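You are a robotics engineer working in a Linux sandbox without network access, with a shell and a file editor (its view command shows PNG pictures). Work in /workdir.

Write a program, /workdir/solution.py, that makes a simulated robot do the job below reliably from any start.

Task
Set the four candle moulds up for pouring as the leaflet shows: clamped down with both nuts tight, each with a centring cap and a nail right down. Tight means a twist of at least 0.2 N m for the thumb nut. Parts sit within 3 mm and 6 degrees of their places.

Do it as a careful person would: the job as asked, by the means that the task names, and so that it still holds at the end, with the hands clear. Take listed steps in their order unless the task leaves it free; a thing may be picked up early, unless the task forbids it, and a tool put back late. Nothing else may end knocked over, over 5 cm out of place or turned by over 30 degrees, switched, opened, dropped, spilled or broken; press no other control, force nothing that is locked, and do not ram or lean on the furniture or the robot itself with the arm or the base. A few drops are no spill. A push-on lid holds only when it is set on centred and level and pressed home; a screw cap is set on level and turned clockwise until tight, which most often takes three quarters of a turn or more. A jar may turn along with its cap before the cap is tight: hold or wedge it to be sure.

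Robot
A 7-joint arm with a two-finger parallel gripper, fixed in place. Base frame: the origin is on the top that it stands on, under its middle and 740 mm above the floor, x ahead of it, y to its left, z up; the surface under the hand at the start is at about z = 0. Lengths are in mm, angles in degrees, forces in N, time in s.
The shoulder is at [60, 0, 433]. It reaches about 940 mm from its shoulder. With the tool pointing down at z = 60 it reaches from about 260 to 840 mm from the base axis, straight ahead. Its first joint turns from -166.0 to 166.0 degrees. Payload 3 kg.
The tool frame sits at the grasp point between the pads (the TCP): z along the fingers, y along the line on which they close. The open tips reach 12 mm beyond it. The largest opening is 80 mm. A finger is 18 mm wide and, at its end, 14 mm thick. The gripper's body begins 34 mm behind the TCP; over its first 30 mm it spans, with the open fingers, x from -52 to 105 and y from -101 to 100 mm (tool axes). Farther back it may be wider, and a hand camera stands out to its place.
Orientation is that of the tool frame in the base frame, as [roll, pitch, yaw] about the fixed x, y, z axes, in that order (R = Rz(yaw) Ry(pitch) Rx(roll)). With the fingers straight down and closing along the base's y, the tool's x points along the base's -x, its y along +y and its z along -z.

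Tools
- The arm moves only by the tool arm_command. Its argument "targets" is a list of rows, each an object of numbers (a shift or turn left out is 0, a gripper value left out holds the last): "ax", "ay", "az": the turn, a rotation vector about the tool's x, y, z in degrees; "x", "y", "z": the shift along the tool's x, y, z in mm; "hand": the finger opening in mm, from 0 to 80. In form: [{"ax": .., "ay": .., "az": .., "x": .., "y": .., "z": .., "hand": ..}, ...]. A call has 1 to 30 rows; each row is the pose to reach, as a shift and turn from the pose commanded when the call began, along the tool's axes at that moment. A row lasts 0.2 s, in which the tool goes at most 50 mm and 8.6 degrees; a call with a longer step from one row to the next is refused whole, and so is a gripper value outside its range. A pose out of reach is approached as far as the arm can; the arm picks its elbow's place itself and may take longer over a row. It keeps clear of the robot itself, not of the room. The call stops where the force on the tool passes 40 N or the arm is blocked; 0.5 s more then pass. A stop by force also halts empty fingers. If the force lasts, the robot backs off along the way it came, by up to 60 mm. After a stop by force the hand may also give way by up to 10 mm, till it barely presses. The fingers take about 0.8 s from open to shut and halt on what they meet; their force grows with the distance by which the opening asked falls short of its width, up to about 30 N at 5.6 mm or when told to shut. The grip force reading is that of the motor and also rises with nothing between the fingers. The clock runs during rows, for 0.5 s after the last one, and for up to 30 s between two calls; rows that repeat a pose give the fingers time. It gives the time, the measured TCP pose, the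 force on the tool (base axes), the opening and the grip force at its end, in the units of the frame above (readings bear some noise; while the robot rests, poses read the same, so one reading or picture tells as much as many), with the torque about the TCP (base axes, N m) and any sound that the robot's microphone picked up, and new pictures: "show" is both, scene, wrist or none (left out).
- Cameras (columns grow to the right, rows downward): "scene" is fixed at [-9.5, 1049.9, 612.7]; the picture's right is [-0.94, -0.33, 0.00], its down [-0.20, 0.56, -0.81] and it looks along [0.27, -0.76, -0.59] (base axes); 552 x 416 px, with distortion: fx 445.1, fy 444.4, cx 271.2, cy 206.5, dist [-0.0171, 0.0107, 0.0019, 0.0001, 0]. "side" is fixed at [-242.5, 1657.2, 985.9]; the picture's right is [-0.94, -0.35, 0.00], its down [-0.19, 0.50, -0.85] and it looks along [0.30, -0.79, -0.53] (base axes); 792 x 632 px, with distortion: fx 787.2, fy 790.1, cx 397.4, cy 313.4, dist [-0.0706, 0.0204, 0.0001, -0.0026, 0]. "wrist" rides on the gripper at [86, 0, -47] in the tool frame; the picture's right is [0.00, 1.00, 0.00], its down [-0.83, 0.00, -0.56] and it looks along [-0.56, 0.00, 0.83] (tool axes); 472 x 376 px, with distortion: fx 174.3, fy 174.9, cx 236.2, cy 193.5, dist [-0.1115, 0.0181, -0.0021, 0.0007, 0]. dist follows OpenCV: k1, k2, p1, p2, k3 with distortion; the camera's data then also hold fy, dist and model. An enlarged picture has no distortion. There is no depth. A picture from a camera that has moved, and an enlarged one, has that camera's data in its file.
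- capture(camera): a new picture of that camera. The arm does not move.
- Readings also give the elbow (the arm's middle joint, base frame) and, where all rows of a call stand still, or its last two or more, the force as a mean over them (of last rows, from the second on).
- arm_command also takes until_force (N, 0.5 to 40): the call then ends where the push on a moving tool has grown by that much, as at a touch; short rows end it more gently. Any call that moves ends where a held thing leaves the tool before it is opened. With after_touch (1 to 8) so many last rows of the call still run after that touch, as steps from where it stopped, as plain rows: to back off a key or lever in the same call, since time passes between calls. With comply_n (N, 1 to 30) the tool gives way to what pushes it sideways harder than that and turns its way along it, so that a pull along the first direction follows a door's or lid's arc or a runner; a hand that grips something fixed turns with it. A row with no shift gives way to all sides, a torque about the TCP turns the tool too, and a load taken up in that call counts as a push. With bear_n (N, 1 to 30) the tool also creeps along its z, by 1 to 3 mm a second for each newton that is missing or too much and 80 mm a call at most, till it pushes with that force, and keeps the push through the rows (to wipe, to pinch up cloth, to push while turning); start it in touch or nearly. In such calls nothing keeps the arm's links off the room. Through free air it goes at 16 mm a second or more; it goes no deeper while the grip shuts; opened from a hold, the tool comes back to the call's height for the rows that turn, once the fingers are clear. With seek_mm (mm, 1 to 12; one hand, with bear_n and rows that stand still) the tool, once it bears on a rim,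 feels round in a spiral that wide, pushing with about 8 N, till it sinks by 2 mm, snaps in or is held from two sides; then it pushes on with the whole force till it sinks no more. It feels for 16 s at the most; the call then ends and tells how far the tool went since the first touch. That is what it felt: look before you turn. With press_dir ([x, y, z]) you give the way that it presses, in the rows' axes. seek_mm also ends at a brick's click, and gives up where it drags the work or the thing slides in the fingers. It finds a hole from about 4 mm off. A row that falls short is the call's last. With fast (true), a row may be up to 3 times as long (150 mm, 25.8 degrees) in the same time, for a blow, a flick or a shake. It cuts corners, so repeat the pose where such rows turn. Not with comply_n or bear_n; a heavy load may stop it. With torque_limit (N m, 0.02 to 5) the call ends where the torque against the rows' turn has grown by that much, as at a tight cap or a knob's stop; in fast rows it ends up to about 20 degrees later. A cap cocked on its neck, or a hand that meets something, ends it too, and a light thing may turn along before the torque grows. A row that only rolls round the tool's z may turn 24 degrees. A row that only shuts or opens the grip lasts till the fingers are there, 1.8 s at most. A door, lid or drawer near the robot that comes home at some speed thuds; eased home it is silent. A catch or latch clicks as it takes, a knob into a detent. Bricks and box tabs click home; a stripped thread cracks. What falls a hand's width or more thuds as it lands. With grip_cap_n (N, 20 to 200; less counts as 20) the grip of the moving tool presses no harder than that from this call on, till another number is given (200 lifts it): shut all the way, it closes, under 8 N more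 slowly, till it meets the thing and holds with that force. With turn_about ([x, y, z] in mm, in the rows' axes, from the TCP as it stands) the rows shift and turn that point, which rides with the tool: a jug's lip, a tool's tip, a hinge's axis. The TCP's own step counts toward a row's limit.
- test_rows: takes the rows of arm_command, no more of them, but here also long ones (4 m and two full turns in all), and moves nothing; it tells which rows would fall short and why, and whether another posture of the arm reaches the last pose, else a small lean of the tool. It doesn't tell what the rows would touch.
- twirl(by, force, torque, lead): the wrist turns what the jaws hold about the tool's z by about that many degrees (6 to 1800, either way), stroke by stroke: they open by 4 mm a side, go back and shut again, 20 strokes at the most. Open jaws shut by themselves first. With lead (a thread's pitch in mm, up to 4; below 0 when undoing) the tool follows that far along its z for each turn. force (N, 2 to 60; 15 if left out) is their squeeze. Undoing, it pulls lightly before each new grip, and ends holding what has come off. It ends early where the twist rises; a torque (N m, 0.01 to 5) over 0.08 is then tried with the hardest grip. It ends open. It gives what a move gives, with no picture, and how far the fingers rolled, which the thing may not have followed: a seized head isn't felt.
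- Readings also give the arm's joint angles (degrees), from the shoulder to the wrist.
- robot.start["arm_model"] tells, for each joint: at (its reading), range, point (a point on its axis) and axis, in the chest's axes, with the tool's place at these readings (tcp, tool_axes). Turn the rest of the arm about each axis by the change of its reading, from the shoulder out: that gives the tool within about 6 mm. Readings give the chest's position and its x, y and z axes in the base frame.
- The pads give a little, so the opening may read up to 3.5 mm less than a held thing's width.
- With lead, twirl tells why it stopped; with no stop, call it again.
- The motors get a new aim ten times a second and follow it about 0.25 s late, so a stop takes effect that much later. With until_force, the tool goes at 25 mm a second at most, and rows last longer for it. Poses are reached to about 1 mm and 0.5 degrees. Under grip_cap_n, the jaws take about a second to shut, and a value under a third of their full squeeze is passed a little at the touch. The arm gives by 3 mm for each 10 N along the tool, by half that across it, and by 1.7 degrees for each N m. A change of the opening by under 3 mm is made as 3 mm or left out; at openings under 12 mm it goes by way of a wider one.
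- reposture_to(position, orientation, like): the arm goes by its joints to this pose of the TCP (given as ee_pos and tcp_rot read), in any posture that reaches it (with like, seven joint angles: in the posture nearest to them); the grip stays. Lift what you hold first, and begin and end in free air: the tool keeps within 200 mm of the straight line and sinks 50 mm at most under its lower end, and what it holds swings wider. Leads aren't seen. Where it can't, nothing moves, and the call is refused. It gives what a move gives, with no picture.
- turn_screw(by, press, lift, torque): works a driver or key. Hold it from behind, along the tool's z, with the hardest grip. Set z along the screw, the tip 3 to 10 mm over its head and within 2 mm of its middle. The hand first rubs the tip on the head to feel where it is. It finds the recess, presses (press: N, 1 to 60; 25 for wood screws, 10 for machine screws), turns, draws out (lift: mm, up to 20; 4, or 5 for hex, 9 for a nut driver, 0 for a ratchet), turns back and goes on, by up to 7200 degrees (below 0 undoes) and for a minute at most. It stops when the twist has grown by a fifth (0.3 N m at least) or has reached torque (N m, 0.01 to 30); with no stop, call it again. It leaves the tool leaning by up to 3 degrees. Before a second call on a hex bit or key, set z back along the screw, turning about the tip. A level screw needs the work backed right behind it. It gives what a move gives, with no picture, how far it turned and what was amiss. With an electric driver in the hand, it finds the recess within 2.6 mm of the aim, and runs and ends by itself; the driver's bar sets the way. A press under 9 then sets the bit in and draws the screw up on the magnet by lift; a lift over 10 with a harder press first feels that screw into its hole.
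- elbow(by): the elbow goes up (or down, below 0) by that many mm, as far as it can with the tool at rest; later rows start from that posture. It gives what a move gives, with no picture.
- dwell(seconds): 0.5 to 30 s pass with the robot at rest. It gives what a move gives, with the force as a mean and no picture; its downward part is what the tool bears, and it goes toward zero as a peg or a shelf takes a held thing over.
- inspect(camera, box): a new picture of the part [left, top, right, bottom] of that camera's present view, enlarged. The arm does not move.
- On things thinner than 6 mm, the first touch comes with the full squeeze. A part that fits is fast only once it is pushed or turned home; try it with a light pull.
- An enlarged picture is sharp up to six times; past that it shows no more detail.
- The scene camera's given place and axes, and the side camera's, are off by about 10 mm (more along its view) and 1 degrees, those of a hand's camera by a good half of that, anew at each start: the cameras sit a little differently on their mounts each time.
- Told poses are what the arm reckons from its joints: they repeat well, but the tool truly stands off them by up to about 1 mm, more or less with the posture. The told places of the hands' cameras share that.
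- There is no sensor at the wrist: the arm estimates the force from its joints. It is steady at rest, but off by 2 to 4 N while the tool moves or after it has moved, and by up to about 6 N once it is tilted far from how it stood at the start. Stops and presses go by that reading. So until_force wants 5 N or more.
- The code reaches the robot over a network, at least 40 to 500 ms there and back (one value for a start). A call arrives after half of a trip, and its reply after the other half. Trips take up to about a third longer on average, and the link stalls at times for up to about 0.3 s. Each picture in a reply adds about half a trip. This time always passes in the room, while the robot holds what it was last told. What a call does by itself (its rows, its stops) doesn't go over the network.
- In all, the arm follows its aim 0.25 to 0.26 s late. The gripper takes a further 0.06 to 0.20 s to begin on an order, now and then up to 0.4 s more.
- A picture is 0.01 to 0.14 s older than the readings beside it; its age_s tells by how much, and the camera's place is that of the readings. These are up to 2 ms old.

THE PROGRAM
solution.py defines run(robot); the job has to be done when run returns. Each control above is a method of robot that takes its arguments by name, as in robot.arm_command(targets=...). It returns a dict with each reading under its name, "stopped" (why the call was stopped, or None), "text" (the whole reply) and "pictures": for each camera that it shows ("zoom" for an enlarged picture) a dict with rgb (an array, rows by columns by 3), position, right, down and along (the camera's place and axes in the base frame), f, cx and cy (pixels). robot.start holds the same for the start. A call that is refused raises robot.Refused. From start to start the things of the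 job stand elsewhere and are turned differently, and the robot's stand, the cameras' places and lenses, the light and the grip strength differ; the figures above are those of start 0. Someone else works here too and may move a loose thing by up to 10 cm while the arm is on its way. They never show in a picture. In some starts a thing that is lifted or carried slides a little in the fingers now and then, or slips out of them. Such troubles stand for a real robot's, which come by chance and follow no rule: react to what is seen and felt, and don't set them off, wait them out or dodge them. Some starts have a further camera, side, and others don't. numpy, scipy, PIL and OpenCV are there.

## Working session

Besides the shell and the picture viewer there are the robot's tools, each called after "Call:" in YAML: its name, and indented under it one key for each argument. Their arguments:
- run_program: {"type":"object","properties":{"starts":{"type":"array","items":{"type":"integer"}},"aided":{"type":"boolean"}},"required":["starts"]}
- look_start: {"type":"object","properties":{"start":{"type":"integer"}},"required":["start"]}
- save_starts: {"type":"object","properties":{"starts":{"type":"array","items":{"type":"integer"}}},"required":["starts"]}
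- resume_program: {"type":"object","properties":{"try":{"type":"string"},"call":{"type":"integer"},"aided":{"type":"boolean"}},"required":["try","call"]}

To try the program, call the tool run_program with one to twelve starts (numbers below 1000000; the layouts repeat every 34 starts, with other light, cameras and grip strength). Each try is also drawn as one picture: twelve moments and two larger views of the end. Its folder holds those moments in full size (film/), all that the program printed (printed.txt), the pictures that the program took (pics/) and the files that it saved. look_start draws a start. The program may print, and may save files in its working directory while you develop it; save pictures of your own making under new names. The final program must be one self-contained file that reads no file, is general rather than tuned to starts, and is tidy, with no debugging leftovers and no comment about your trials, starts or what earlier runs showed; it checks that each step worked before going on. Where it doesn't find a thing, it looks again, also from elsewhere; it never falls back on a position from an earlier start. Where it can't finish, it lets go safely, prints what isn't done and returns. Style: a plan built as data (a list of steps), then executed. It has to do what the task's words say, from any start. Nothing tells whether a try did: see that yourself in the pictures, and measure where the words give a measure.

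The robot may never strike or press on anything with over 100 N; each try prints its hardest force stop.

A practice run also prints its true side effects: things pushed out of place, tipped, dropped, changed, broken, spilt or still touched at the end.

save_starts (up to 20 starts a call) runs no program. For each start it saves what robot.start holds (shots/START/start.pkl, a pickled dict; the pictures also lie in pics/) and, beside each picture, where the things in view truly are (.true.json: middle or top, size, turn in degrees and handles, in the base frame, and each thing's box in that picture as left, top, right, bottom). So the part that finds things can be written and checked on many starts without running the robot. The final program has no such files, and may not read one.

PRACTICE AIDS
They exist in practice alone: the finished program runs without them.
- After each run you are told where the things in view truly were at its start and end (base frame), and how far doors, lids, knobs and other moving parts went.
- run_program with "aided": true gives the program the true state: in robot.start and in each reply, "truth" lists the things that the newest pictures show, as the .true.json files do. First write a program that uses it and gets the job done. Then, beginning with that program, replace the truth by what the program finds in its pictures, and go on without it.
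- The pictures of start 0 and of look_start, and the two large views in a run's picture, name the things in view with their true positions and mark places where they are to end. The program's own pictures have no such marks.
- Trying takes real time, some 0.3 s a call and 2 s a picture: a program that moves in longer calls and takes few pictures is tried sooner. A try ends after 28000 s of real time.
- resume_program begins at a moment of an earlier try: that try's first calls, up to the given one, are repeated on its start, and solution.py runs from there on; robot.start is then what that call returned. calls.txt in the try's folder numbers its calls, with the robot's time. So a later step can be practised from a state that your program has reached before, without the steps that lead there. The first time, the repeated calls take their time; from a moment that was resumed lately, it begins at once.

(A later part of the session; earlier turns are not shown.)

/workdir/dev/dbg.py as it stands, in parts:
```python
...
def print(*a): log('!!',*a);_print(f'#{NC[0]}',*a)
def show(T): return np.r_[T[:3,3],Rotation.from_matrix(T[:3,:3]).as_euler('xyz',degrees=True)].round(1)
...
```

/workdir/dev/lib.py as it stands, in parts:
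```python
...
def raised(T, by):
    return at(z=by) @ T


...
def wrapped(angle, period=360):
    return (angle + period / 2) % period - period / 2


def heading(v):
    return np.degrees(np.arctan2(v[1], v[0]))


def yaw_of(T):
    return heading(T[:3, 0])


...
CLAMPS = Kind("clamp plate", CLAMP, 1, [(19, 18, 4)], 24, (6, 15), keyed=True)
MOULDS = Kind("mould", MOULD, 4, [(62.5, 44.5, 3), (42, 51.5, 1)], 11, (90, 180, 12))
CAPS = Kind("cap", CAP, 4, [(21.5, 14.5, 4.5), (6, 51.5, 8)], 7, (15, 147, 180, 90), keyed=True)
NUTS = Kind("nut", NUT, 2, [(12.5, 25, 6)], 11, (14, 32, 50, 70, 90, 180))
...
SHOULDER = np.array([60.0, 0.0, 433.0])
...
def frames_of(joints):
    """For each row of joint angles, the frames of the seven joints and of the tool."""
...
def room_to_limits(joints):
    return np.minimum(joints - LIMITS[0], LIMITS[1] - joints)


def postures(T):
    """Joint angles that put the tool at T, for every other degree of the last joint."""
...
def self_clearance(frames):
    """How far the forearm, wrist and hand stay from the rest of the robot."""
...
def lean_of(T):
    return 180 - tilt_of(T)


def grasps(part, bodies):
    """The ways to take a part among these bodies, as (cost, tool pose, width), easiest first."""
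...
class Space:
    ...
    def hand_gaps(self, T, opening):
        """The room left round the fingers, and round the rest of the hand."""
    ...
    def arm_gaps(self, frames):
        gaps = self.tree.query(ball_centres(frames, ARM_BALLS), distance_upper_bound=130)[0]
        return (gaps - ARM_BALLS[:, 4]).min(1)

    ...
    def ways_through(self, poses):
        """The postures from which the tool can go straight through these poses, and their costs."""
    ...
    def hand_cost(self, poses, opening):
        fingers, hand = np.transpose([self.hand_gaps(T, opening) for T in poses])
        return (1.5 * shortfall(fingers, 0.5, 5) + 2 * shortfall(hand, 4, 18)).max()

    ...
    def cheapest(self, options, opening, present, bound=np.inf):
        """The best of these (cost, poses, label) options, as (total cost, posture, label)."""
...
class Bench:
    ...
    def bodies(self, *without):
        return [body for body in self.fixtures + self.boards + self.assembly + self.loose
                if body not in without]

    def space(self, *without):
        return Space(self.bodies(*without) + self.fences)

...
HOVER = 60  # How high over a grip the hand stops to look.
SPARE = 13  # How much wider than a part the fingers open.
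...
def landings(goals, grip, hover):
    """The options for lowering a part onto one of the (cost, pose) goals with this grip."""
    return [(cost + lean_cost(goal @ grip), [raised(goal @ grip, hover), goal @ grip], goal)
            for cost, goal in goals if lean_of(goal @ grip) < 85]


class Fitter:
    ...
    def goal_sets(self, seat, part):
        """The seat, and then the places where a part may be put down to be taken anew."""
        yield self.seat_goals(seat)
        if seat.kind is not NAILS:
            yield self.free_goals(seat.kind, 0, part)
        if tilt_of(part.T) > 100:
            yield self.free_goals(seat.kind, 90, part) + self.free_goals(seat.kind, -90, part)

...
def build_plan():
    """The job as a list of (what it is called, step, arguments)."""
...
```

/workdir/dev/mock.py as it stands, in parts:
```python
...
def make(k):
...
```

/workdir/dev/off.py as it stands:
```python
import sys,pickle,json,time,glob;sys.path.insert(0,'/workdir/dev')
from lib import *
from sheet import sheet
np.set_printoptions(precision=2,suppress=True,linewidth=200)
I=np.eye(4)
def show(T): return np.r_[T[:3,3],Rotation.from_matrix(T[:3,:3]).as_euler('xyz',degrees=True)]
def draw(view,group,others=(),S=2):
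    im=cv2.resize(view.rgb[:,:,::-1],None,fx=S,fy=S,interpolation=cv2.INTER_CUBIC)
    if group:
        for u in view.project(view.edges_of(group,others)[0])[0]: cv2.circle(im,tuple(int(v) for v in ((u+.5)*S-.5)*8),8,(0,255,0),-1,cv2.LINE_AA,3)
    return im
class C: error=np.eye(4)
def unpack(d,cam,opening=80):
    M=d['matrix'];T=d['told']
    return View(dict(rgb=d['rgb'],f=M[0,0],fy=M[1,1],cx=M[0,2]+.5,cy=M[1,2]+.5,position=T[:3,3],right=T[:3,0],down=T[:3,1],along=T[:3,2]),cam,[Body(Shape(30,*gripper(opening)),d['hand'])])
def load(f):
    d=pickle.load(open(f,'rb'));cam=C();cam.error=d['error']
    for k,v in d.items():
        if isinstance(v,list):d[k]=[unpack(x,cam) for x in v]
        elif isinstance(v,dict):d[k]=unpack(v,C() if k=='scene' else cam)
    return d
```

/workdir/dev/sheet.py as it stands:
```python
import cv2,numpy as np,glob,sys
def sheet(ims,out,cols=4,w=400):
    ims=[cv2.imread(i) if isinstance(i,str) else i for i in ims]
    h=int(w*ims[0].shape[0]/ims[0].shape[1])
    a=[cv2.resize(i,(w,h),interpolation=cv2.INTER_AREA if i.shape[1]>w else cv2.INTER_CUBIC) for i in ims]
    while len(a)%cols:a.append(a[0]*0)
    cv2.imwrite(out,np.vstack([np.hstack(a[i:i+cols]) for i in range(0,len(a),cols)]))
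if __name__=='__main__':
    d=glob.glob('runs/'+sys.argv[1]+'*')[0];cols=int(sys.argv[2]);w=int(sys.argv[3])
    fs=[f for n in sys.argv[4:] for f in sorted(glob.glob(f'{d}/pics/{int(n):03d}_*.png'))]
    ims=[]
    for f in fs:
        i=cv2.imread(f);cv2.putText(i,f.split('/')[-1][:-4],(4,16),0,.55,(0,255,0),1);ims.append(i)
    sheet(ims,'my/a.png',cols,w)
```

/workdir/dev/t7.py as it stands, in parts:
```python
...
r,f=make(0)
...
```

```bash
cd /workdir && cat src/s7_bench.py
```

```text
# --------------------------------------------------------------------------------------- the bench

LIKELY, CERTAIN = 0.5, 0.68  # Shares of a thing's edges that have to be seen where it is thought.
ORIGIN = np.eye(4)


class Bench:
    """What is known of the things round the robot, and the looking that keeps it true."""

    def __init__(self, arm):
        self.arm = arm
        self.fixtures, self.boards, self.fences = [Body(STAND, ORIGIN)], [], []
        self.plate, self.fitted, self.loose = None, {}, []

    @property
    def assembly(self):
        return [self.plate, *self.fitted.values()] if self.plate else []

    def bodies(self, *without):
        return [body for body in self.fixtures + self.boards + self.assembly + self.loose
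                if body not in without]

    def space(self, *without):
        return Space(self.bodies(*without) + self.fences)

    def missing(self, kind):
        parts = [*self.loose, *self.fitted.values(), self.arm.load]
        return kind.number - sum(part.kind is kind for part in parts if part)

    def travel(self, joints):
        if joints is None:
            raise Setback("the arm can't get there")
        for stage in self.space().route(self.arm.joints, joints, self.arm.opening, self.arm.load):
            self.arm.swing(stage)

    def stand_over(self, point, distance, side):
        """Brings the camera over a point; side 0 has it look from the robot's side."""
        if not self.arm.load:
            self.arm.set_opening(80)
        sight_line = self.arm.mount[:3, 3] + distance * pitched(-20)[:3, 2]
        side += heading(SHOULDER - point)
        options = [(abs(yaw) / 40 + abs(lean) / 20,
                    [at(*point, side + yaw) @ FINGERS_DOWN @ pitched(lean) @ at(*-sight_line)], None)
                   for yaw in spread(165, 15) for lean in (0, 15, -15, 30, -30)]
        self.travel(self.space().cheapest(options, self.arm.opening, self.arm.joints)[1])

    def spot_plate(self):
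        """Finds the cooling plate roughly, with whichever camera shows it."""
        spots = square(SHOULDER, 850, 7)
        spots = spots[abs(norm((spots - SHOULDER)[:, :2], axis=1) - 500) < 350]
        rests = [at(yaw=yaw) for yaw in range(0, 180, 6)]
        for name in sorted(self.arm.cameras):
            found = sightings([self.arm.glance(name)], [Body(PLATE, ORIGIN)], rests, spots, 7,
                              most=3, rise=15)
            if found and found[0][0] > 0.58:
                self.plate = Body(PLATE, flattened(found[0][1]))
                return
        self.arm.lift(50)
        raise Setback("no camera shows the cooling plate")

    def find_assembly(self, views, half, rise=1):
        """Searches these views for the cooling plate with all that is on it."""
        last = self.plate.T
        found = sightings(views, [body.moved(inv(last)) for body in self.assembly],
                          [at(yaw=yaw_of(last) + yaw) for yaw in spread(90, 4)],
                          square(last[:2, 3], half, 5), 5, self.fixtures, most=3, rise=rise)
        return found[0] if found else (0, last)

    def put_assembly(self, T):
        change = flattened(T) @ inv(self.plate.T)
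        for body in self.assembly:
            body.T = change @ body.T

    def find_boards(self, views):
        self.boards = []
        for shape, period in ((RACK, 360), (BOARD, 180)):
            rests = [at(yaw=yaw) for yaw in range(0, period, 4)]
            spots = square(self.plate.middle, 360, 6)
            spots = spots[self.fixtures[0].distance(spots + 80 * UP) > 60]
            found = [Body(shape, flattened(T)) for share, T in
                     sightings(views, [Body(shape, ORIGIN)], rests, spots, 6, self.bodies())
                     if share > 0.4]
            found = [board for board in found if not any(map(board.overlaps, self.bodies()))]
            if not found:
                raise Setback("a board of parts wasn't found")
            self.boards.append(found[0])

    def fence_off(self, views):
        """Keeps the arm off the leaflet, the walls and whatever lies beyond the boards."""
        rack = self.boards[0].T
        corners = apply(inv(rack), np.vstack([board.skin for board in self.boards]))
        (left, front, _), (right, back, _) = corners.min(0), corners.max(0)
        lean = motion([0, 0, 0, 62, 0, 0])
        slope = Shape(8, block((left, right), (0, 300), (-1, 0)))
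        beyond = [block((left - 300, right + 230), (back + 210, back + 220), (0, 900)),
                  block((right + 220, right + 230), (front - 500, back + 220), (0, 900)),
                  block((right + 100, right + 220), (front - 60, back), (0, 100)),
                  block((left - 300, left - 110), (front, back), (0, 50))]
        self.fences = [Body(slope, rack @ at(y=back + 25) @ lean), Body(Shape(10, *beyond), rack)]
        rests = [at(yaw=yaw_of(rack) + yaw) @ LEAFLET.resting(lean) for yaw in spread(21, 3)]
        spots = apply(rack, grid(np.arange(left, right, 8), back + np.arange(30, 160, 8), [0]))
        self.fences += [Body(LEAFLET, T) for share, T in
                        sightings(views, [Body(LEAFLET, ORIGIN)], rests, spots, 8, most=4)[:1]
                        if share > CERTAIN]

    def survey(self):
        """Finds the plate, the boards and the parts, and learns how the wrist camera sits."""
        arm, wide, close, tiles = self.arm, [], [], []
        self.plate, self.boards, self.fences, self.loose = None, [], [], []
        arm.lift(max(330 - arm.T[2, 3], 1))
        self.spot_plate()
        for side in (-110, 0, 110):
            self.stand_over(self.plate.T[:3, 3], 400, side)
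            wide.append(arm.enlarge([0, 0, *arm.camera.size]))
            close.append(arm.look(around([self.plate], 50)))
        self.put_assembly(self.find_assembly(close, 80, rise=10)[1])
        calibrate(arm.camera, close, self.plate, self.fixtures)
        if support(close, [self.plate], self.fixtures) < LIKELY:
            arm.camera.error = ORIGIN
            raise Setback("the cooling plate isn't where it seemed to be")
        self.find_boards(wide)
        self.fence_off(wide)
        for side in (120, 0, -120):
            self.stand_over(self.plate.T[:3, 3], 215, side)
            close.append(arm.look(around([self.plate], 10)))
        for board, sides in zip(self.boards, ((-70, 70), (70, -70))):
            for side in sides:
                self.stand_over(board.T[:3, 3], 330, side)
                close.append(arm.look(around([self.plate], 10)))
                tiles += arm.look_closely(around([board], 35))
        calibrate(arm.camera, close, self.plate, self.fixtures)
        if support(close, [self.plate], self.fixtures) < CERTAIN:
            raise Setback("the pictures of the cooling plate don't agree")
        for board in self.boards:
            board.T = refine(tiles, [board], board.T, [3, 3, 0, 0, 0, 1], 5) @ board.T
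        self.take_stock(tiles, [board.middle for board in self.boards], 200)

    def discover(self, kind, views, centres, half, tilts, least):
        """Adds the missing parts of a kind that these views show lying at one of these tilts."""
        step = max(min(3, half / 8), kind.shape.radius / 22)
        spots = np.vstack([footings(self.bodies(), centre, half, step) for centre in centres])
        for share, T in sightings(views, [Body(kind.shape, ORIGIN)], kind.rests(tilts, step), spots,
                                  step, self.bodies(), most=10 + 4 * self.missing(kind)):
            part = Part(kind, T)
            if share > least and self.missing(kind) and not any(map(part.overlaps, self.bodies())):
                self.loose.append(part)

    def take_stock(self, views, centres, half):
        """Forgets the parts that these views show to be gone, and searches them for missing ones."""
        for part in list(self.loose):
            others = self.bodies(part)
            in_sight = sum(len(view.edges_of([part], others)[0]) for view in views) > 80
            if in_sight and ratings(views, [part], ORIGIN[None], 1.5, others)[0] < LIKELY:
                self.loose.remove(part)
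        for kind in filter(self.missing, KINDS):
            self.discover(kind, views, centres, half, [0], CERTAIN)
        for kind in filter(self.missing, KINDS):
            known = len(self.loose)
            self.discover(kind, views, centres, half, [0, *kind.tilts], LIKELY)
            for part in self.loose[known:]:
                self.examine(part)

    def examine(self, part):
        """Makes sure of a part, and of how it lies, from near by."""
        views = []
        for side in (-100, 0, 100):
            self.stand_over(part.middle, 170 + part.shape.radius, side)
            views.append(self.arm.look(around([part], 20)))
        self.loose.remove(part)
        self.discover(part.kind, views, [part.middle], 12, [0, *part.kind.tilts], 0.58)

    def search(self, kind):
        """Looks for missing parts: under the hand, then over the whole kit and round it."""
        places = [self.arm.T, self.plate.T, *(board.T for board in self.boards)]
        for distance, sides in ((330, (-70, 70)), (430, (0, 150))):
            for place in places:
                centre, views = place[:3, 3] * [1, 1, 0], []
                for side in sides:
                    self.stand_over(centre, distance, side)
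                    views += self.arm.look_closely(square(centre, distance / 2, 50))
                self.take_stock(views, [centre], 0.6 * distance)
                if not self.missing(kind):
                    return

    def sight(self, part):
        """Corrects a loose part's pose from where the hand is; forgets it if it isn't there."""
        tip = 5 if tilt_of(part.T) > 5 else 0.7
        turn = np.degrees(2 / part.shape.radius) * (part.kind.keyed or tip > 1)
        change, share = locate([self.arm.look(around([part], 12))], [part], at(*part.middle),
                               [6, 6, 0, 0, 0, turn], [3, 3, 0.5, tip, tip, turn], self.bodies(part))
        if share < LIKELY:
            self.loose.remove(part)
            raise Setback(f"the {part.kind.name} isn't where it was")
        part.T = change @ part.T
        return change

    def sight_assembly(self, view, place):
        """Corrects the plate's pose from a view of a place on it; gives the change at that place."""
        others = self.bodies(*self.assembly)
        change, share = locate([view], self.assembly, place, [4, 4, 0, 0, 0, 1],
                               [2, 2, 1, 0, 0, 0.4], others)
        if share < LIKELY:
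            views = []
            for side in (-70, 70):
                self.stand_over(self.plate.T[:3, 3], 380, side)
                views.append(self.arm.look(around([self.plate], 100)))
            share, T = self.find_assembly(views, 130)
            if share > LIKELY:
                self.put_assembly(T)
            raise Setback("the cooling plate isn't where it was")
        self.put_assembly(change @ self.plate.T)
        return change
```

```bash
cd /workdir && cat src/s8_job.py
```

```text
# ----------------------------------------------------------------------------------------- the job

HOVER = 60  # How high over a grip the hand stops to look.
SPARE = 13  # How much wider than a part the fingers open.
CLAMP_TOP, PITCH, TWIST = 68, 1.25, 0.4


class Seat(NamedTuple):
    """Where a part belongs, in the cooling plate's frame."""

    name: str
    kind: Kind
    T: np.ndarray


def landings(goals, grip, hover):
    """The options for lowering a part onto one of the (cost, pose) goals with this grip."""
    return [(cost + lean_cost(goal @ grip), [raised(goal @ grip, hover), goal @ grip], goal)
            for cost, goal in goals if lean_of(goal @ grip) < 85]


class Fitter:
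    """The steps of the job. Each may be run again after a setback."""

    def __init__(self, robot):
        self.arm = Arm(robot)
        self.bench = Bench(self.arm)

    def survey(self):
        self.bench.survey()

    def seat_goals(self, seat):
        yaws = (0, 180) if seat.kind.keyed else range(0, 360, 15)
        return [(drop / 10, self.bench.plate.T @ seat.T @ at(z=drop, yaw=yaw))
                for drop in seat.kind.drops for yaw in yaws]

    def free_goals(self, kind, tilt, without=None):
        """Poses in which a part can be laid down at this tilt, clear of the others."""
        bodies, room = self.bench.bodies(without), kind.shape.radius
        spots = footings(bodies, self.bench.plate.middle, 360, 30)
        spots = spots[spots[:, 2] < 15]
        rim = Prism(0, 1, room + 10).skin(8) * [1, 1, 0]
        kit = Delaunay(around(self.bench.boards, 0)[:, :2])
        spots = np.reshape([spot for spot in spots if kit.find_simplex((spot + rim)[:, :2]).min() >= 0
                            and clearance(bodies, spot + rim - UP).max() < 0
                            and clearance(bodies, spot + 1.5 * rim + 12 * UP).min() > 0
                            and clearance(bodies, spot + rim + 2 * UP).min() > 0], (-1, 3))
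        ease = -abs(norm((spots - SHOULDER)[:, :2], axis=1) - 400)
        return [(0, at(*spots[k], yaw) @ kind.shape.resting(pitched(tilt)))
                for k in peaks(ease, spots, 90, 4) for yaw in range(0, 360, 30)]

    def goal_sets(self, seat, part):
        """The seat, and then the places where a part may be put down to be taken anew."""
        yield self.seat_goals(seat)
        if seat.kind is not NAILS:
            yield self.free_goals(seat.kind, 0, part)
        if tilt_of(part.T) > 100:
            yield self.free_goals(seat.kind, 90, part) + self.free_goals(seat.kind, -90, part)

    def best_grasp(self, part, goals):
        """The posture, pose and width of the best grasp that can bring a part to one of the goals."""
        space, bound, best = self.bench.space(part), np.inf, None
        for cost, T, width in grasps(part, self.bench.bodies(part)):
            option = cost, [raised(T, HOVER), raised(T, HOVER / 3), T], None
            cost, first, _ = space.cheapest([option], width + SPARE, self.arm.joints, bound)
            if first is not None:
                options = landings(goals, inv(part.T) @ T, part.kind.entry + 22)
                cost, last, _ = space.cheapest([(cost + c, *rest) for c, *rest in options],
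                                               width + SPARE, first, bound)
                if last is not None:
                    bound, best = cost - 0.05, (first, T, width)
        return best

    def pick(self, seat):
        """Takes up a part for this seat."""
        arm, bench, kind = self.arm, self.bench, seat.kind
        if bench.missing(kind):
            bench.search(kind)
        parts = sorted((part for part in bench.loose if part.kind is kind),
                       key=lambda part: (tilt_of(part.T) > 5, -norm(part.middle - SHOULDER)))
        plans = ((part, self.best_grasp(part, goals))
                 for part in parts for goals in self.goal_sets(seat, part))
        part, plan = next((choice for choice in plans if choice[1]), (None, None))
        if not part:
            raise Setback(f"no {kind.name} was found that the hand can take")
        joints, grasp, width = plan
        bench.travel(joints)
        arm.set_opening(width + SPARE)
        grasp = bench.sight(part) @ grasp
        arm.move(raised(grasp, HOVER - 15))
        if arm.feel(grasp, 8):
            raise Setback(f"the fingers met something on the way to the {kind.name}")
        arm.set_opening(0)
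        if abs(arm.opening - width) > min(3, width / 2):
            arm.set_opening(max(width, arm.opening) + SPARE)
            raise Setback(f"the fingers didn't close on the {kind.name}")
        bench.loose.remove(part)
        arm.load, arm.load_width = Part(kind, inv(grasp) @ part.T), width
        arm.lift(HOVER)

    def carry(self, goals):
        """Brings the held part over the easiest of these goals and gives that one, if there is any."""
        arm = self.arm
        options = landings(goals, inv(arm.load.T), arm.load.kind.entry + 22)
        _, joints, goal = self.bench.space().cheapest(options, arm.load_width + SPARE, arm.joints)
        if goal is not None:
            self.bench.travel(joints)
        return goal

    def sight_load(self, view):
        """Measures how the part sits in the fingers."""
        arm, part = self.arm, self.arm.load.moved(self.arm.T)
        view.screens = view.screens[:1]
        axis, closing = part.T[:3, 2], arm.T[:3, 1]
        across = unit(np.cross(closing, axis))
        pads = pose(np.c_[across, np.cross(axis, across), axis], apply(arm.T, PAD_MIDDLE * UP))
        turn = 1.5 * arm.load.kind.keyed
        for spans in ([3, 0, 3, 0, 2, 0], [9, 0, 12, 0, 20, 2 * turn]):
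            change, share = locate([view], [part], pads, spans, [2, 1, 2, 1, 2, turn])
            if share > 0.6:
                break
        if share > 0.4:
            arm.load.T = inv(arm.T) @ change @ part.T
        view.screens = arm.screens()

    def let_go(self):
        """Opens the fingers and leaves the part where it is."""
        arm = self.arm
        part, arm.load = Part(arm.load.kind, arm.T @ arm.load.T), None
        self.bench.loose.append(part)
        arm.set_opening(arm.load_width + SPARE - 3)
        arm.lift(HOVER - 15)
        return part

    def put_down(self, tilts):
        """Lays the held part on a free spot, at the first of these tilts that the arm can manage."""
        arm, kind = self.arm, self.arm.load.kind
        for tilt in tilts:
            goal = self.carry(self.free_goals(kind, tilt))
            if goal is not None:
                self.sight_load(arm.look(around([arm.load.moved(arm.T)], 12)))
                arm.move(raised(goal @ inv(arm.load.T), 15))
                arm.feel(raised(arm.aim, -20), 6, step=2.5)
                self.let_go().T = goal
                return
        raise Setback(f"there is no place to put the {kind.name} down")

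    def insert(self, seat, goal):
        """Lines the held part up over its seat and lowers it by touch."""
        arm, kind = self.arm, seat.kind
        for _ in range(3):
            mouth = square(goal[:2, 3], 25, 25, [goal[2, 3] + kind.entry - 10])
            view = arm.look(np.vstack([around([arm.load.moved(arm.T)], 12), mouth]))
            self.sight_load(view)
            goal = self.bench.sight_assembly(view, goal) @ goal
            tool = goal @ inv(arm.load.T)
            if norm(motion_of(inv(arm.T) @ raised(tool, kind.entry + 22))) < 4:
                break
            arm.feel(raised(tool, kind.entry + 22), 10)
        arm.move(raised(tool, kind.entry + 6))
        touched = arm.feel(raised(tool, 0 if kind is NAILS else -3), 7, step=2.5)
        if touched and 1.5 < arm.T[2, 3] - tool[2, 3] < kind.entry - 2:
            arm.feel(raised(tool, -6), 18, step=2.5)
        short = arm.T[2, 3] - tool[2, 3]
        if short > 2.5:
            arm.lift(kind.entry + 22 - short)
            raise Setback(f"the {kind.name} stopped {short:.0f} mm above its seat")
        return goal

    def offset(self, part, place, view):
        """How far a part is seen to be from a place, in mm and in degrees."""
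        tips = [2, 2, 3 * part.kind.keyed]
        change, share = locate([view], [part], at(*part.middle), [3, 3, 6, 0, 0, 0], [2, 2, 3, *tips],
                               self.bench.bodies(part))
        if share < LIKELY:
            return np.inf, np.inf
        part.T = change @ part.T
        miss = inv(place) @ part.T
        turn = abs(wrapped(yaw_of(miss), 180)) * part.kind.keyed
        return norm(apply(miss, part.shape.middle) - part.shape.middle), max(tilt_of(miss), turn)

    def fit(self, seat):
        """Puts a part on its seat, after setting it down for a better grip if need be."""
        arm, bench = self.arm, self.bench
        for _ in range(3):
            if not arm.load:
                self.pick(seat)
            goal = self.carry(self.seat_goals(seat))
            if goal is not None:
                break
            self.put_down((89, -89) if seat.kind is NAILS else (0, 90, -90))
        else:
            raise Setback("no grip reaches the seat")
        goal = self.insert(seat, goal)
        part = self.let_go()
        place = part.T = flattened(goal, seat.T[2, 3])
        distance, angle = self.offset(part, place, arm.look(around([part], 12)))
        if distance > 2.5 + max(seat.kind.drops) or angle > 5:
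            raise Setback(f"the {seat.kind.name} sits {distance:.0f} mm and {angle:.0f} degrees off")
        bench.loose.remove(part)
        bench.fitted[seat.name] = Part(seat.kind, place)

    def hover_over(self, seat, height, opening, rolls=((),)):
        """Brings the upright hand over a fitted part; gives the pose with its pads at that height."""
        arm, bench, part = self.arm, self.bench, self.bench.fitted[seat.name]
        poses = [part.T @ grip_pose(height, yaw) for yaw in range(0, 360, 15)]
        options = [(rank, [raised(T, HOVER - 15), T, *(T @ at(yaw=roll) for roll in way)], T)
                   for T in poses for rank, way in enumerate(rolls)]
        _, joints, T = bench.space(part).cheapest(options, opening, arm.joints)
        bench.travel(joints)
        arm.set_opening(opening)
        T = bench.sight_assembly(arm.look(around([part], 35)), part.T) @ T
        arm.move(raised(T, 25))
        return T

    def nut_gap(self, seat):
        """Measures how high a nut stands over the clamp plate."""
        nut = self.bench.fitted[seat.name]
        change, share = locate([self.arm.look(around([nut], 8))], [nut], nut.T, [1.5, 1.5, 9, 0, 0, 0],
                               [0.5, 0.5, 5, 0, 0, 0], self.bench.bodies(nut))
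        if share < LIKELY:
            raise Setback("the nut isn't seen on its stud")
        nut.T = flattened(nut.T, (change @ nut.T)[2, 3])
        return nut.T[2, 3] - CLAMP_TOP

    def take_nut(self, seat):
        """Lowers the open fingers round a nut on its stud."""
        T = self.hover_over(seat, 14, 38, rolls=((-70, 70), (-40, 40), (-20, 20), ()))
        before = self.bench.fitted[seat.name].T[2, 3] - CLAMP_TOP
        gap = self.nut_gap(seat)
        if self.arm.feel(raised(T, gap - before), 8):
            raise Setback("the fingers met something on the way to the nut")
        return gap

    def run_down(self, seat):
        """Turns a nut till it nearly touches; pulled tight alone it would tip the clamp plate."""
        gap = self.take_nut(seat)
        for _ in range(8):
            if gap < 1:
                return self.arm.lift(HOVER - 15)
            self.arm.call("twirl", by=float(min(360 * (gap - 0.6) / PITCH, 900)), force=15,
                          torque=TWIST, lead=PITCH)
            gap = self.nut_gap(seat)
        raise Setback(f"the nut is still {gap:.1f} mm over the clamp plate")

    def tighten(self, seat):
        self.take_nut(seat)
        for _ in range(3):
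            reply = self.arm.call("twirl", by=400, force=25, torque=TWIST, lead=PITCH)
            if "torque asked" in (reply["stopped"] or "") and self.nut_gap(seat) < 1:
                return self.arm.lift(HOVER - 15)
        raise Setback("the nut didn't come tight")

    def press(self, seat):
        """Pushes a nail home with the shut fingertips, and feels that its head is low enough."""
        T = self.hover_over(seat, 109, 0)
        self.arm.feel(raised(T, -8), 12, step=2.5)
        proud = self.arm.T[2, 3] - T[2, 3]
        self.arm.lift(HOVER - 15)
        if abs(proud) > 2:
            raise Setback(f"the nail's head is {proud:.0f} mm off its height")

    def check(self):
        """Looks the finished set-up over from two sides."""
        bench, views = self.bench, []
        for side in (-70, 70):
            bench.stand_over(bench.plate.middle, 260, side)
            views.append(self.arm.look(around(bench.assembly, 10)))
        bench.sight_assembly(views[-1], bench.plate.T)
        amiss = [name for name, part in bench.fitted.items() if part.kind is not MOULDS
                 and ratings(views, [part], ORIGIN[None], 1, bench.bodies(part))[0] < LIKELY]
        if amiss:
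            raise Setback("not seen in place: " + ", ".join(amiss))

    def stand_back(self):
        """Takes an empty hand straight up out of whatever it is in."""
        arm = self.arm
        if not arm.load and arm.T[2, 3] < 150:
            arm.feel(raised(arm.T, 150 - arm.T[2, 3]), 15)

    def give_up(self):
        """Puts down whatever is held and takes the hand away."""
        if self.arm.load:
            with suppress(Setback):
                self.put_down((89, -89) if self.arm.load.kind is NAILS else (0, 90, -90))
        if self.arm.load:
            self.arm.feel(raised(self.arm.T, -self.arm.T[2, 3]), 6)
            self.let_go()
        self.stand_back()


def seats(kind, places, z):
    return [Seat(f"{kind.name} {k + 1}", kind, at(*place, z)) for k, place in enumerate(places)]


def build_plan():
    """The job as a list of (what it is called, step, arguments)."""
    moulds, caps, nails = (seats(kind, RECESSES, z) for kind, z in
                           ((MOULDS, 10), (CAPS, 71.2), (NAILS, 14)))
    clamp, nuts = Seat(CLAMPS.name, CLAMPS, at(z=62)), seats(NUTS, STUDS, 75.4)
    return [("find the parts", Fitter.survey, ()),
            *((f"fit {seat.name}", Fitter.fit, (seat,)) for seat in [*moulds, clamp, *nuts]),
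            *((f"run {seat.name} down", Fitter.run_down, (seat,)) for seat in nuts[::-1]),
            *((f"tighten {seat.name}", Fitter.tighten, (seat,)) for seat in nuts * 2),
            *((f"fit {seat.name}", Fitter.fit, (seat,)) for seat in caps + nails),
            *((f"press {seat.name} home", Fitter.press, (seat,)) for seat in nails),
            ("check the set-up", Fitter.check, ())]


def attempt(fitter, name, step, arguments, tries=6):
    """Runs a step till it works; tells whether it did."""
    for k in range(tries):
        try:
            if k:
                fitter.stand_back()
            step(fitter, *arguments)
            return True
        except Setback as setback:
            print(f"{name}: {setback}")
    return False


def run(robot):
    fitter, plan = Fitter(robot), build_plan()
    for done, entry in enumerate(plan):
        if not attempt(fitter, *entry):
            attempt(fitter, "let go", Fitter.give_up, (), tries=2)
            print("Not done: " + ", ".join(name for name, _, _ in plan[done:]))
            return
    print("The moulds are ready for pouring.")
```

```bash
cd /workdir && cat dev/dbg.py dev/mock.py dev/build.py
```

```text
import time, pickle, sys, traceback
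np.set_printoptions(precision=2,suppress=True,linewidth=200)
NC=[0]
_log=open('log.txt','w');_print=print
def log(*a): _print(*a,file=_log,flush=True)
def print(*a): log('!!',*a);_print(f'#{NC[0]}',*a)
def show(T): return np.r_[T[:3,3],Rotation.from_matrix(T[:3,:3]).as_euler('xyz',degrees=True)].round(1)
class Proxy:
    def __init__(s,r):s.r=r;s.start=r.start;s.Refused=r.Refused
    def __getattr__(s,control):
        def f(**a):
            NC[0]+=1
            try:r=getattr(s.r,control)(**a)
            except s.Refused as e:
                log(f'#{NC[0]} REFUSED',control,e,np.array(a.get('like',0)));raise
            if 'ee_pos' in r:
                extra=[l for l in r['text'].split('\n') if l.split(':')[0] not in ('time_s','ee_pos','tcp_rot','ft_force','torque','width','grasp_force','joint angles','elbow',"joints allow a turn about the tool's z of",'chest position','chest axes','mean force','stopped','stops so far')]
                o={k:(np.round(v,2).tolist()) for k,v in a.items() if k not in('targets','position','orientation','like')}
                if 'targets' in a:o['to']=[round(v) for v in a['targets'][-1].values()]
                if 'like' in a:o['dq']=int(abs(np.array(r['joint angles'])-a['like']).max())
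                log(f'#{NC[0]}',control[:5],o,'t',r['time_s'],r['ee_pos'],'F',r['ft_force'],'w',r['width'],r['grasp_force'],np.round(r['joint angles']).astype(int).tolist() if control!='arm_command' else '',r['torque'] if control=='twirl' or 'torque_limit' in a else '',(r['stopped'] or '').split(';')[0],extra or '')
            return r
        return f
def draw(view,group,others=(),name=None,S=2):
    im=cv2.resize(view.rgb[:,:,::-1],None,fx=S,fy=S,interpolation=cv2.INTER_CUBIC)
    for u in view.project(view.edges_of(group,others)[0])[0]: cv2.circle(im,tuple(int(v) for v in ((u+.5)*S-.5)*8),10,(0,255,0),-1,cv2.LINE_AA,3)
    if name: cv2.imwrite(f'd{NC[0]:04d}_{name}.jpg',im,[1,70])
    return im
_locate=locate
def locate(views,group,frame,spans,play,others=(),*a,**k):
    ch,s=_locate(views,group,frame,spans,play,others,*a,**k);who=sys._getframe(1).f_code.co_name
    if who!='sightings':
        log('  ',who,'#%d'%NC[0],'%.2f'%s,motion_of(inv(frame)@ch@frame).round(1),show(ch@group[0].T))
        if s<.62:draw(views[0],[b.moved(ch) for b in group],others,who)
    return ch,s
_sightings=sightings
def sightings(views,group,rests,*a,**k):
    t=time.process_time();f=_sightings(views,group,rests,*a,**k);n=[n for n,v in globals().items() if v is group[0].shape][0]
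    log('   sightings',n,len(rests),'%.0fs'%(time.process_time()-t),*['%.2f %s %d;'%(s,apply(T,group[0].shape.middle).round().astype(int),tilt_of(T)) for s,T in f[:5]]);return f
_calibrate=calibrate
def calibrate(c,v,p,o):
    _calibrate(c,v,p,o);log('   cal',motion_of(c.error),show(p.T),np.array([support([x],[p],o) for x in v]))
_best=Fitter.best_grasp
def best(self,part,goals):
    t=time.process_time();r=_best(self,part,goals)
    log('   grasp',part.kind.name,part.middle.round(),'tilt %d'%tilt_of(part.T),len(goals),'%.0fs'%(time.process_time()-t),r and ('lean %d'%lean_of(r[1]),show(inv(part.T)@r[1]).tolist(),r[2]));return r
Fitter.best_grasp=best
_attempt=attempt
SHAPES={id(v):n for n,v in list(globals().items()) if isinstance(v,Shape)}
STATES=[]
def snapshot(f,name):
    b=f.bench;p=lambda x:x and (SHAPES.get(id(x.shape)) or (x.shape.step,[vars(q) for q in x.shape.prisms]),x.T)
    STATES.append(dict(name=name,call=NC[0],error=f.arm.camera.error,joints=f.arm.joints,plate=p(b.plate),fitted={k:p(v) for k,v in b.fitted.items()},load=p(f.arm.load),width=f.arm.load_width,**{k:[p(x) for x in getattr(b,k)] for k in('boards','fences','loose')}))
    pickle.dump(STATES,open('states.pkl','wb'))
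def attempt(f,name,*a,**k):
    log('==',name,'#%d'%NC[0]);snapshot(f,name);return _attempt(f,name,*a,**k)
_run=run
def run(robot):
    try:_run(Proxy(robot))
    except Exception:print(traceback.format_exc()[-900:])
from off import *
import lib,traceback
KN={'single mould':MOULDS,'centring cap':CAPS,'long nail':NAILS,'clamp plate':CLAMPS,'thumb nut':NUTS}
class R:
    class Refused(Exception):pass
    def __init__(s,k):
        s.start=pickle.load(open(f'shots/{k}/start.pkl','rb'));s.q=np.array(s.start['joint angles'],float);s.w=80;s.swings=0;s.deg=0
    def rep(s,**k):
        T=frames_of(s.q)[0,7];return {'ee_pos':T[:3,3],'tcp_rot':show(T)[3:],'joint angles':s.q,'width':s.w,'stopped':None,**k}
    def reposture_to(s,like,**k): s.deg+=abs(s.q-like).max();s.q=np.array(like);s.swings+=1;return s.rep()
    def arm_command(s,targets,**k):
        r=targets[-1];T=frames_of(s.q)[0,7];s.q=follow(s.q,T,T@motion([r[a] for a in('x','y','z','ax','ay','az')]))[0]
        if 'hand' in r: s.w=r['hand'] or max(s.w-SPARE,0)
        return s.rep()
    def twirl(s,**k):return s.rep(stopped='torque asked')
def make(k):
    r=R(k);f=Fitter(r);b=f.bench;t=json.load(open(f'shots/{k}/pics/000_scene.true.json'))['things']
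    N=[x for x in t if x['name']=='long nail'];c=np.mean([n['centre'] for n in N],0);rack=at(c[0],c[1],0,N[0]['yaw'])@at(y=46)
    Cs=[x for x in t if x['name']=='centring cap'];y=np.median([x['yaw'] for x in Cs])
    mid=np.median([apply(at(*x['centre'][:2],0,y),o) for x,o in zip(Cs,[(82,100,0),(0,100,0),(-82,100,0),(-82,5,0)])],0)
    b.boards=[Body(RACK,rack),Body(BOARD,at(*mid,y))];b.fence_off([])
    for x in t:
        if x['name']=='cooling plate':b.plate=Body(PLATE,at(*x['centre'][:2],0,x['yaw']))
        elif x['tilt']>5:b.loose.append(Part(KN[x['name']],at(*x['centre'][:2],0,yaw_of(rack)-90+(k%5-2)*5)@NUT.resting(pitched(x['tilt']))))
        else:b.loose.append(Part(KN[x['name']],at(*x['centre'][:2],x['foot_top_z'][0],x['yaw'])))
    r.q=follow(r.q,f.arm.T,raised(f.arm.T,50))[0];f.arm.reading=r.rep()
    f.arm.look=lambda *a,**k:None;b.sight=lambda *a,**k:I;b.sight_assembly=lambda *a,**k:I;f.sight_load=lambda *a:None;f.offset=lambda *a:(0,0)
    def gap(seat):n=b.fitted[seat.name];n.T=flattened(n.T,68);return 0
    f.nut_gap=gap
    return r,f
if __name__=='__main__':
  for k in map(int,sys.argv[1:]):
    r,f=make(k);o=[];t0=time.time();bg=f.best_grasp
    def best(part,goals):
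        p=bg(part,goals);o.append(part.kind.name[:2]+('%d'%lean_of(p[1]) if p else 'X')+('w' if p and p[2]>50 else ''));return p
    f.best_grasp=best
    for name,step,a in build_plan()[1:-1]:
        try:step(f,*a)
        except Setback as e:
            if 'off its height' in str(e):continue
            o.append(f'FAIL {name}: {e}');break
        except Exception:o.append(traceback.format_exc()[-500:]);break
    print(k,' '.join(x for x in o if x[2:]!='0'),'|',r.swings,int(r.deg),'%.0fs'%(time.time()-t0),flush=True)
import glob,sys
def text(extra=(),files=None):
    return '\n\n'.join(open(f).read() for f in (files or sorted(glob.glob('/workdir/src/s*.py')))+list(extra))
if __name__=='__main__':
    open('/workdir/dev/lib.py','w').write(text())
    open('/workdir/solution.py','w').write(text(sys.argv[1:]))
```

View /workdir/start0/pics/000_side.png

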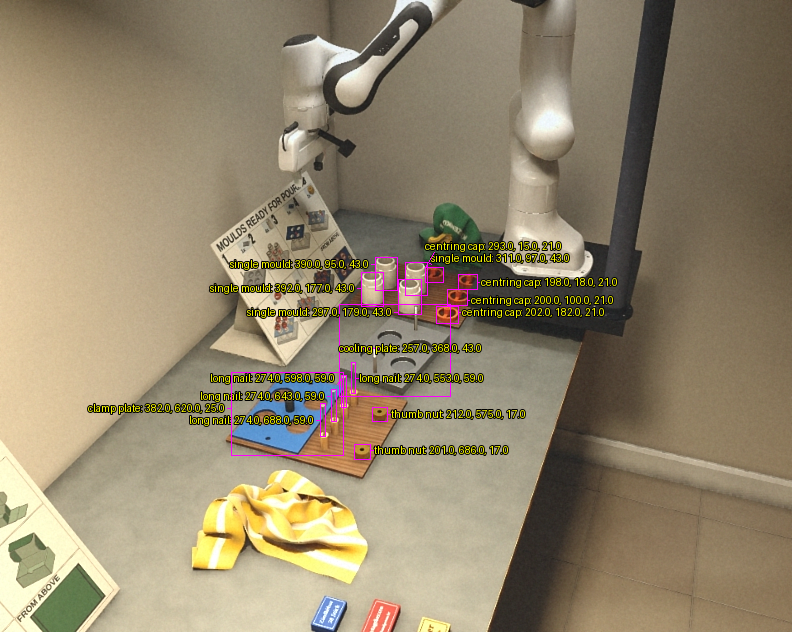

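```bash
cd /workdir && cat dev/off.py dev/t6.py dev/t7.py; cat > dev/t8.py <<'EOF'
from mock import *
k=int(sys.argv[1]);r,f=make(k);b=f.bench
for p in list(b.loose):
    if p.kind in(MOULDS,CLAMPS,NUTS):b.loose.remove(p)
caps=sorted([p for p in b.loose if p.kind is CAPS],key=lambda p:norm(p.middle-SHOULDER))
part=caps[0]
for c in caps[1:]:b.loose.remove(c)
print(part.middle,norm((part.middle-SHOULDER)[:2]),yaw_of(part.T))
sp=b.space(part);out=heading(part.middle-SHOULDER)
n=0
for cost,T,w in grasps(part,b.bodies(part)):
    poses=[raised(T,HOVER),raised(T,20),T]
    hg=np.array([sp.hand_gaps(P,w+SPARE) for P in poses])
    P=[postures(p) for p in poses]
    if not len(P[2]):continue
    def info(J):
        if not len(J):return None
        fr=frames_of(J);a=np.c_[room_to_limits(J).min(1),self_clearance(fr),sp.arm_gaps(fr)]
        m=np.min(a-[3,14,12],1);return a[m.argmax()].round().astype(int).tolist()
    i=[info(J) for J in P]
    if min(np.array(i[2])-[3,14,12])>-8 and hg[2,1]>0:
        print('w',w,'lean %d'%lean_of(T),'cam %d'%wrapped(heading(T[:3,0])-out),'z %d'%wrapped(heading(T[:3,2])-out),hg.round().tolist(),i,len(sp.ways_through(poses)[0]))
EOF
export OMP_NUM_THREADS=1 OPENBLAS_NUM_THREADS=1; python3 dev/t8.py 0
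```

```text
import sys,pickle,json,time,glob;sys.path.insert(0,'/workdir/dev')
from lib import *
from sheet import sheet
np.set_printoptions(precision=2,suppress=True,linewidth=200)
I=np.eye(4)
def show(T): return np.r_[T[:3,3],Rotation.from_matrix(T[:3,:3]).as_euler('xyz',degrees=True)]
def draw(view,group,others=(),S=2):
    im=cv2.resize(view.rgb[:,:,::-1],None,fx=S,fy=S,interpolation=cv2.INTER_CUBIC)
    if group:
        for u in view.project(view.edges_of(group,others)[0])[0]: cv2.circle(im,tuple(int(v) for v in ((u+.5)*S-.5)*8),8,(0,255,0),-1,cv2.LINE_AA,3)
    return im
class C: error=np.eye(4)
def unpack(d,cam,opening=80):
    M=d['matrix'];T=d['told']
    return View(dict(rgb=d['rgb'],f=M[0,0],fy=M[1,1],cx=M[0,2]+.5,cy=M[1,2]+.5,position=T[:3,3],right=T[:3,0],down=T[:3,1],along=T[:3,2]),cam,[Body(Shape(30,*gripper(opening)),d['hand'])])
def load(f):
    d=pickle.load(open(f,'rb'));cam=C();cam.error=d['error']
    for k,v in d.items():
        if isinstance(v,list):d[k]=[unpack(x,cam) for x in v]
        elif isinstance(v,dict):d[k]=unpack(v,C() if k=='scene' else cam)
    return d
from mock import *
_route=Space.route
def route(self,start,goal,opening,load):
    try:return _route(self,start,goal,opening,load)
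    except Setback:
        for q in np.linspace(start,goal,5):
            F=frames_of(q);T=F[0,7];print(q.round(),show(T).round(),self_clearance(F),self.arm_gaps(F),np.array(self.hand_gaps(T,opening)),load and self.body_gap(load.shape,T@load.T))
        raise
Space.route=route
for k in map(int,sys.argv[1:]):
  r,f=make(k)
  for name,step,a in build_plan()[1:-1]:
    try:step(f,*a)
    except Setback as e:
        if 'off its height' in str(e):continue
        print(name,e);break
from mock import *
_c=Space.is_clear
def c(self,a,b,o,load):
    r=_c(self,a,b,o,load)
    if not r:
        F=frames_of(np.linspace(a,b,20));print(F[0,7,:3,3].round(),F[-1,7,:3,3].round(),b.round(),self_clearance(F).min().round(),self.arm_gaps(F).min(),min(min(self.hand_gaps(T,o)) for T in F[:,7]),load and min(self.body_gap(load.shape,T@load.T) for T in F[:,7]))
    return r
Space.is_clear=c
r,f=make(0)
for name,step,a in build_plan()[1:4]:
    print(name);step(f,*a)
[198.   18.   20.5] 139.16896205691842 -91.0
w 14.5 lean 15 cam -23 z 156 [[23.0, 25.0], [25.0, 11.0], [11.0, 7.0]] [[16, 29, -9223372036854775808], [18, 25, 76], [21, 25, 49]] 64
w 14.5 lean 15 cam -8 z 171 [[25.0, 25.0], [25.0, 17.0], [11.0, 11.0]] [[16, 27, -9223372036854775808], [14, 24, 57], [18, 24, 64]] 76
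w 14.5 lean 15 cam 6 z -173 [[24.0, 25.0], [25.0, 13.0], [10.0, 7.0]] [[16, 27, -9223372036854775808], [15, 24, 72], [19, 24, 58]] 75
w 14.5 lean 24 cam -38 z 141 [[17.0, 24.0], [19.0, -1.0], [10.0, 0.0]] [[14, 31, 47], [19, 31, 47], [20, 31, 43]] 43
w 14.5 lean 24 cam -23 z 156 [[21.0, 25.0], [25.0, 14.0], [10.0, 15.0]] [[12, 41, 54], [16, 37, 68], [18, 37, 70]] 54
w 14.5 lean 24 cam -8 z 171 [[25.0, 25.0], [25.0, 25.0], [10.0, 16.0]] [[11, 41, -9223372036854775808], [15, 37, 96], [17, 37, 59]] 48
w 14.5 lean 24 cam 6 z -173 [[22.0, 25.0], [25.0, 17.0], [9.0, 15.0]] [[11, 41, -9223372036854775808], [15, 37, 82], [17, 37, 71]] 56
w 14.5 lean 24 cam 21 z -158 [[17.0, 25.0], [20.0, 2.0], [10.0, 2.0]] [[12, 41, -9223372036854775808], [16, 37, 67], [18, 37, 54]] 66
w 14.5 lean 35 cam -38 z 141 [[17.0, 23.0], [18.0, 3.0], [9.0, 3.0]] [[4, 40, 38], [8, 40, 72], [10, 40, 62]] 0
w 14.5 lean 35 cam -23 z 156 [[21.0, 23.0], [24.0, 15.0], [9.0, 1.0]] [[4, 53, -9223372036854775808], [8, 50, -9223372036854775808], [10, 50, 79]] 0
w 14.5 lean 35 cam -8 z 171 [[25.0, 25.0], [24.0, 17.0], [10.0, 2.0]] [[4, 53, -9223372036854775808], [8, 47, 22], [11, 47, 25]] 1
w 14.5 lean 35 cam 6 z -173 [[22.0, 25.0], [23.0, 15.0], [9.0, 1.0]] [[5, 19, 21], [10, 46, 24], [13, 47, 31]] 5
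w 14.5 lean 35 cam 21 z -158 [[18.0, 25.0], [19.0, 6.0], [10.0, 2.0]] [[6, 21, 18], [11, 44, 25], [14, 45, 38]] 9
w 14.5 lean 35 cam 141 z 141 [[17.0, 23.0], [18.0, 3.0], [9.0, 3.0]] [[7, 18, 79], [5, 13, 29], [6, 10, 8]] 0
w 51.5 lean 15 cam -23 z 156 [[19.0, 23.0], [18.0, 6.0], [2.0, 7.0]] [[16, 26, -9223372036854775808], [19, 25, 47], [19, 25, 46]] 61
w 51.5 lean 15 cam -8 z 171 [[25.0, 25.0], [18.0, 11.0], [1.0, 11.0]] [[15, 25, -9223372036854775808], [18, 24, 70], [17, 24, 57]] 80
w 51.5 lean 15 cam 6 z -173 [[20.0, 24.0], [18.0, 7.0], [2.0, 8.0]] [[15, 25, 95], [15, 24, 64], [16, 24, 51]] 82
w 14.5 lean 45 cam 156 z 156 [[20.0, 21.0], [23.0, 10.0], [9.0, 6.0]] [[15, 28, 70], [15, 24, 39], [14, 21, 28]] 45
w 14.5 lean 45 cam 171 z 171 [[25.0, 25.0], [23.0, 25.0], [9.0, 17.0]] [[16, 26, 83], [18, 22, 57], [14, 19, 48]] 52
w 14.5 lean 45 cam -173 z -173 [[21.0, 25.0], [24.0, 25.0], [9.0, 17.0]] [[16, 26, -9223372036854775808], [15, 22, 79], [15, 19, 73]] 62
w 14.5 lean 45 cam -158 z -158 [[18.0, 25.0], [20.0, 9.0], [9.0, 9.0]] [[14, 28, -9223372036854775808], [15, 24, -9223372036854775808], [18, 20, 78]] 66
w 51.5 lean 24 cam -23 z 156 [[19.0, 24.0], [16.0, 15.0], [2.0, 7.0]] [[13, 39, 57], [17, 37, 68], [19, 37, 41]] 55
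w 51.5 lean 24 cam -8 z 171 [[25.0, 25.0], [16.0, 19.0], [2.0, 10.0]] [[12, 39, -9223372036854775808], [16, 37, 83], [18, 37, 49]] 51
w 51.5 lean 24 cam 6 z -173 [[19.0, 25.0], [16.0, 16.0], [1.0, 7.0]] [[12, 39, -9223372036854775808], [16, 37, 75], [18, 37, 64]] 60
w 51.5 lean 24 cam 21 z -158 [[10.0, 18.0], [14.0, 2.0], [1.0, 0.0]] [[13, 39, 90], [17, 37, 60], [19, 37, 48]] 72
w 14.5 lean 54 cam 156 z 156 [[20.0, 15.0], [21.0, 4.0], [10.0, 4.0]] [[22, 47, 53], [24, 43, 26], [25, 39, 19]] 48
w 14.5 lean 54 cam 171 z 171 [[25.0, 25.0], [24.0, 22.0], [9.0, 11.0]] [[22, 47, 70], [26, 43, 49], [28, 39, 44]] 56
w 14.5 lean 54 cam -173 z -173 [[20.0, 25.0], [22.0, 23.0], [10.0, 8.0]] [[22, 47, 93], [25, 43, 77], [27, 39, 59]] 64
w 14.5 lean 54 cam -158 z -158 [[15.0, 25.0], [18.0, 13.0], [9.0, 8.0]] [[21, 42, -9223372036854775808], [24, 43, 68], [26, 39, 57]] 69
w 14.5 lean 65 cam 171 z 171 [[25.0, 25.0], [25.0, 14.0], [11.0, 1.0]] [[28, 53, 57], [31, 53, 44], [29, 53, 38]] 56/workdir/dev/t8.py:19: RuntimeWarning: invalid value encountered in cast
  m=np.min(a-[3,14,12],1);return a[m.argmax()].round().astype(int).tolist()
```

```bash
cd /workdir && cat > dev/t8.py <<'EOF'
from mock import *
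k=int(sys.argv[1]);r,f=make(k);b=f.bench
for name,step,a in build_plan()[1:-1]:
    if name=='fit cap 4':break
    step(f,*a)
part=[p for p in b.loose if p.kind is CAPS][0];seat=a[0]
print(part.middle,yaw_of(part.T),show(b.plate.T),f.arm.joints)
for goals in f.goal_sets(seat,part):
    print(len(goals),[g[1][:3,3].round() for g in goals[::12]])
    space=b.space(part)
    for cost,T,w in grasps(part,b.bodies(part)):
        poses=[raised(T,HOVER),raised(T,20),T]
        c,first,_=space.cheapest([(cost,poses,None)],w+SPARE,f.arm.joints)
        if first is not None:
            o=landings(goals,inv(part.T)@T,29)
            print(w,'%d'%lean_of(T),'%.1f'%c,[(float(space.hand_cost(p,w+SPARE).round(1)),len(space.ways_through(p)[0])) for _,p,_ in o[:4]])
EOF
export OMP_NUM_THREADS=1 OPENBLAS_NUM_THREADS=1; python3 dev/t8.py 0
```

```text
[202.  182.   20.5] -91.0 [257. 368.   0.   0.   0. -98.] [-15.85  40.49  58.7  151.19 -34.21  27.63 -97.62]
2 [array([288., 326.,  71.])]
48 [array([407., 278.,   0.]), array([377., 158.,   9.]), array([377.,  68.,   9.]), array([407., 368.,   0.])]
```

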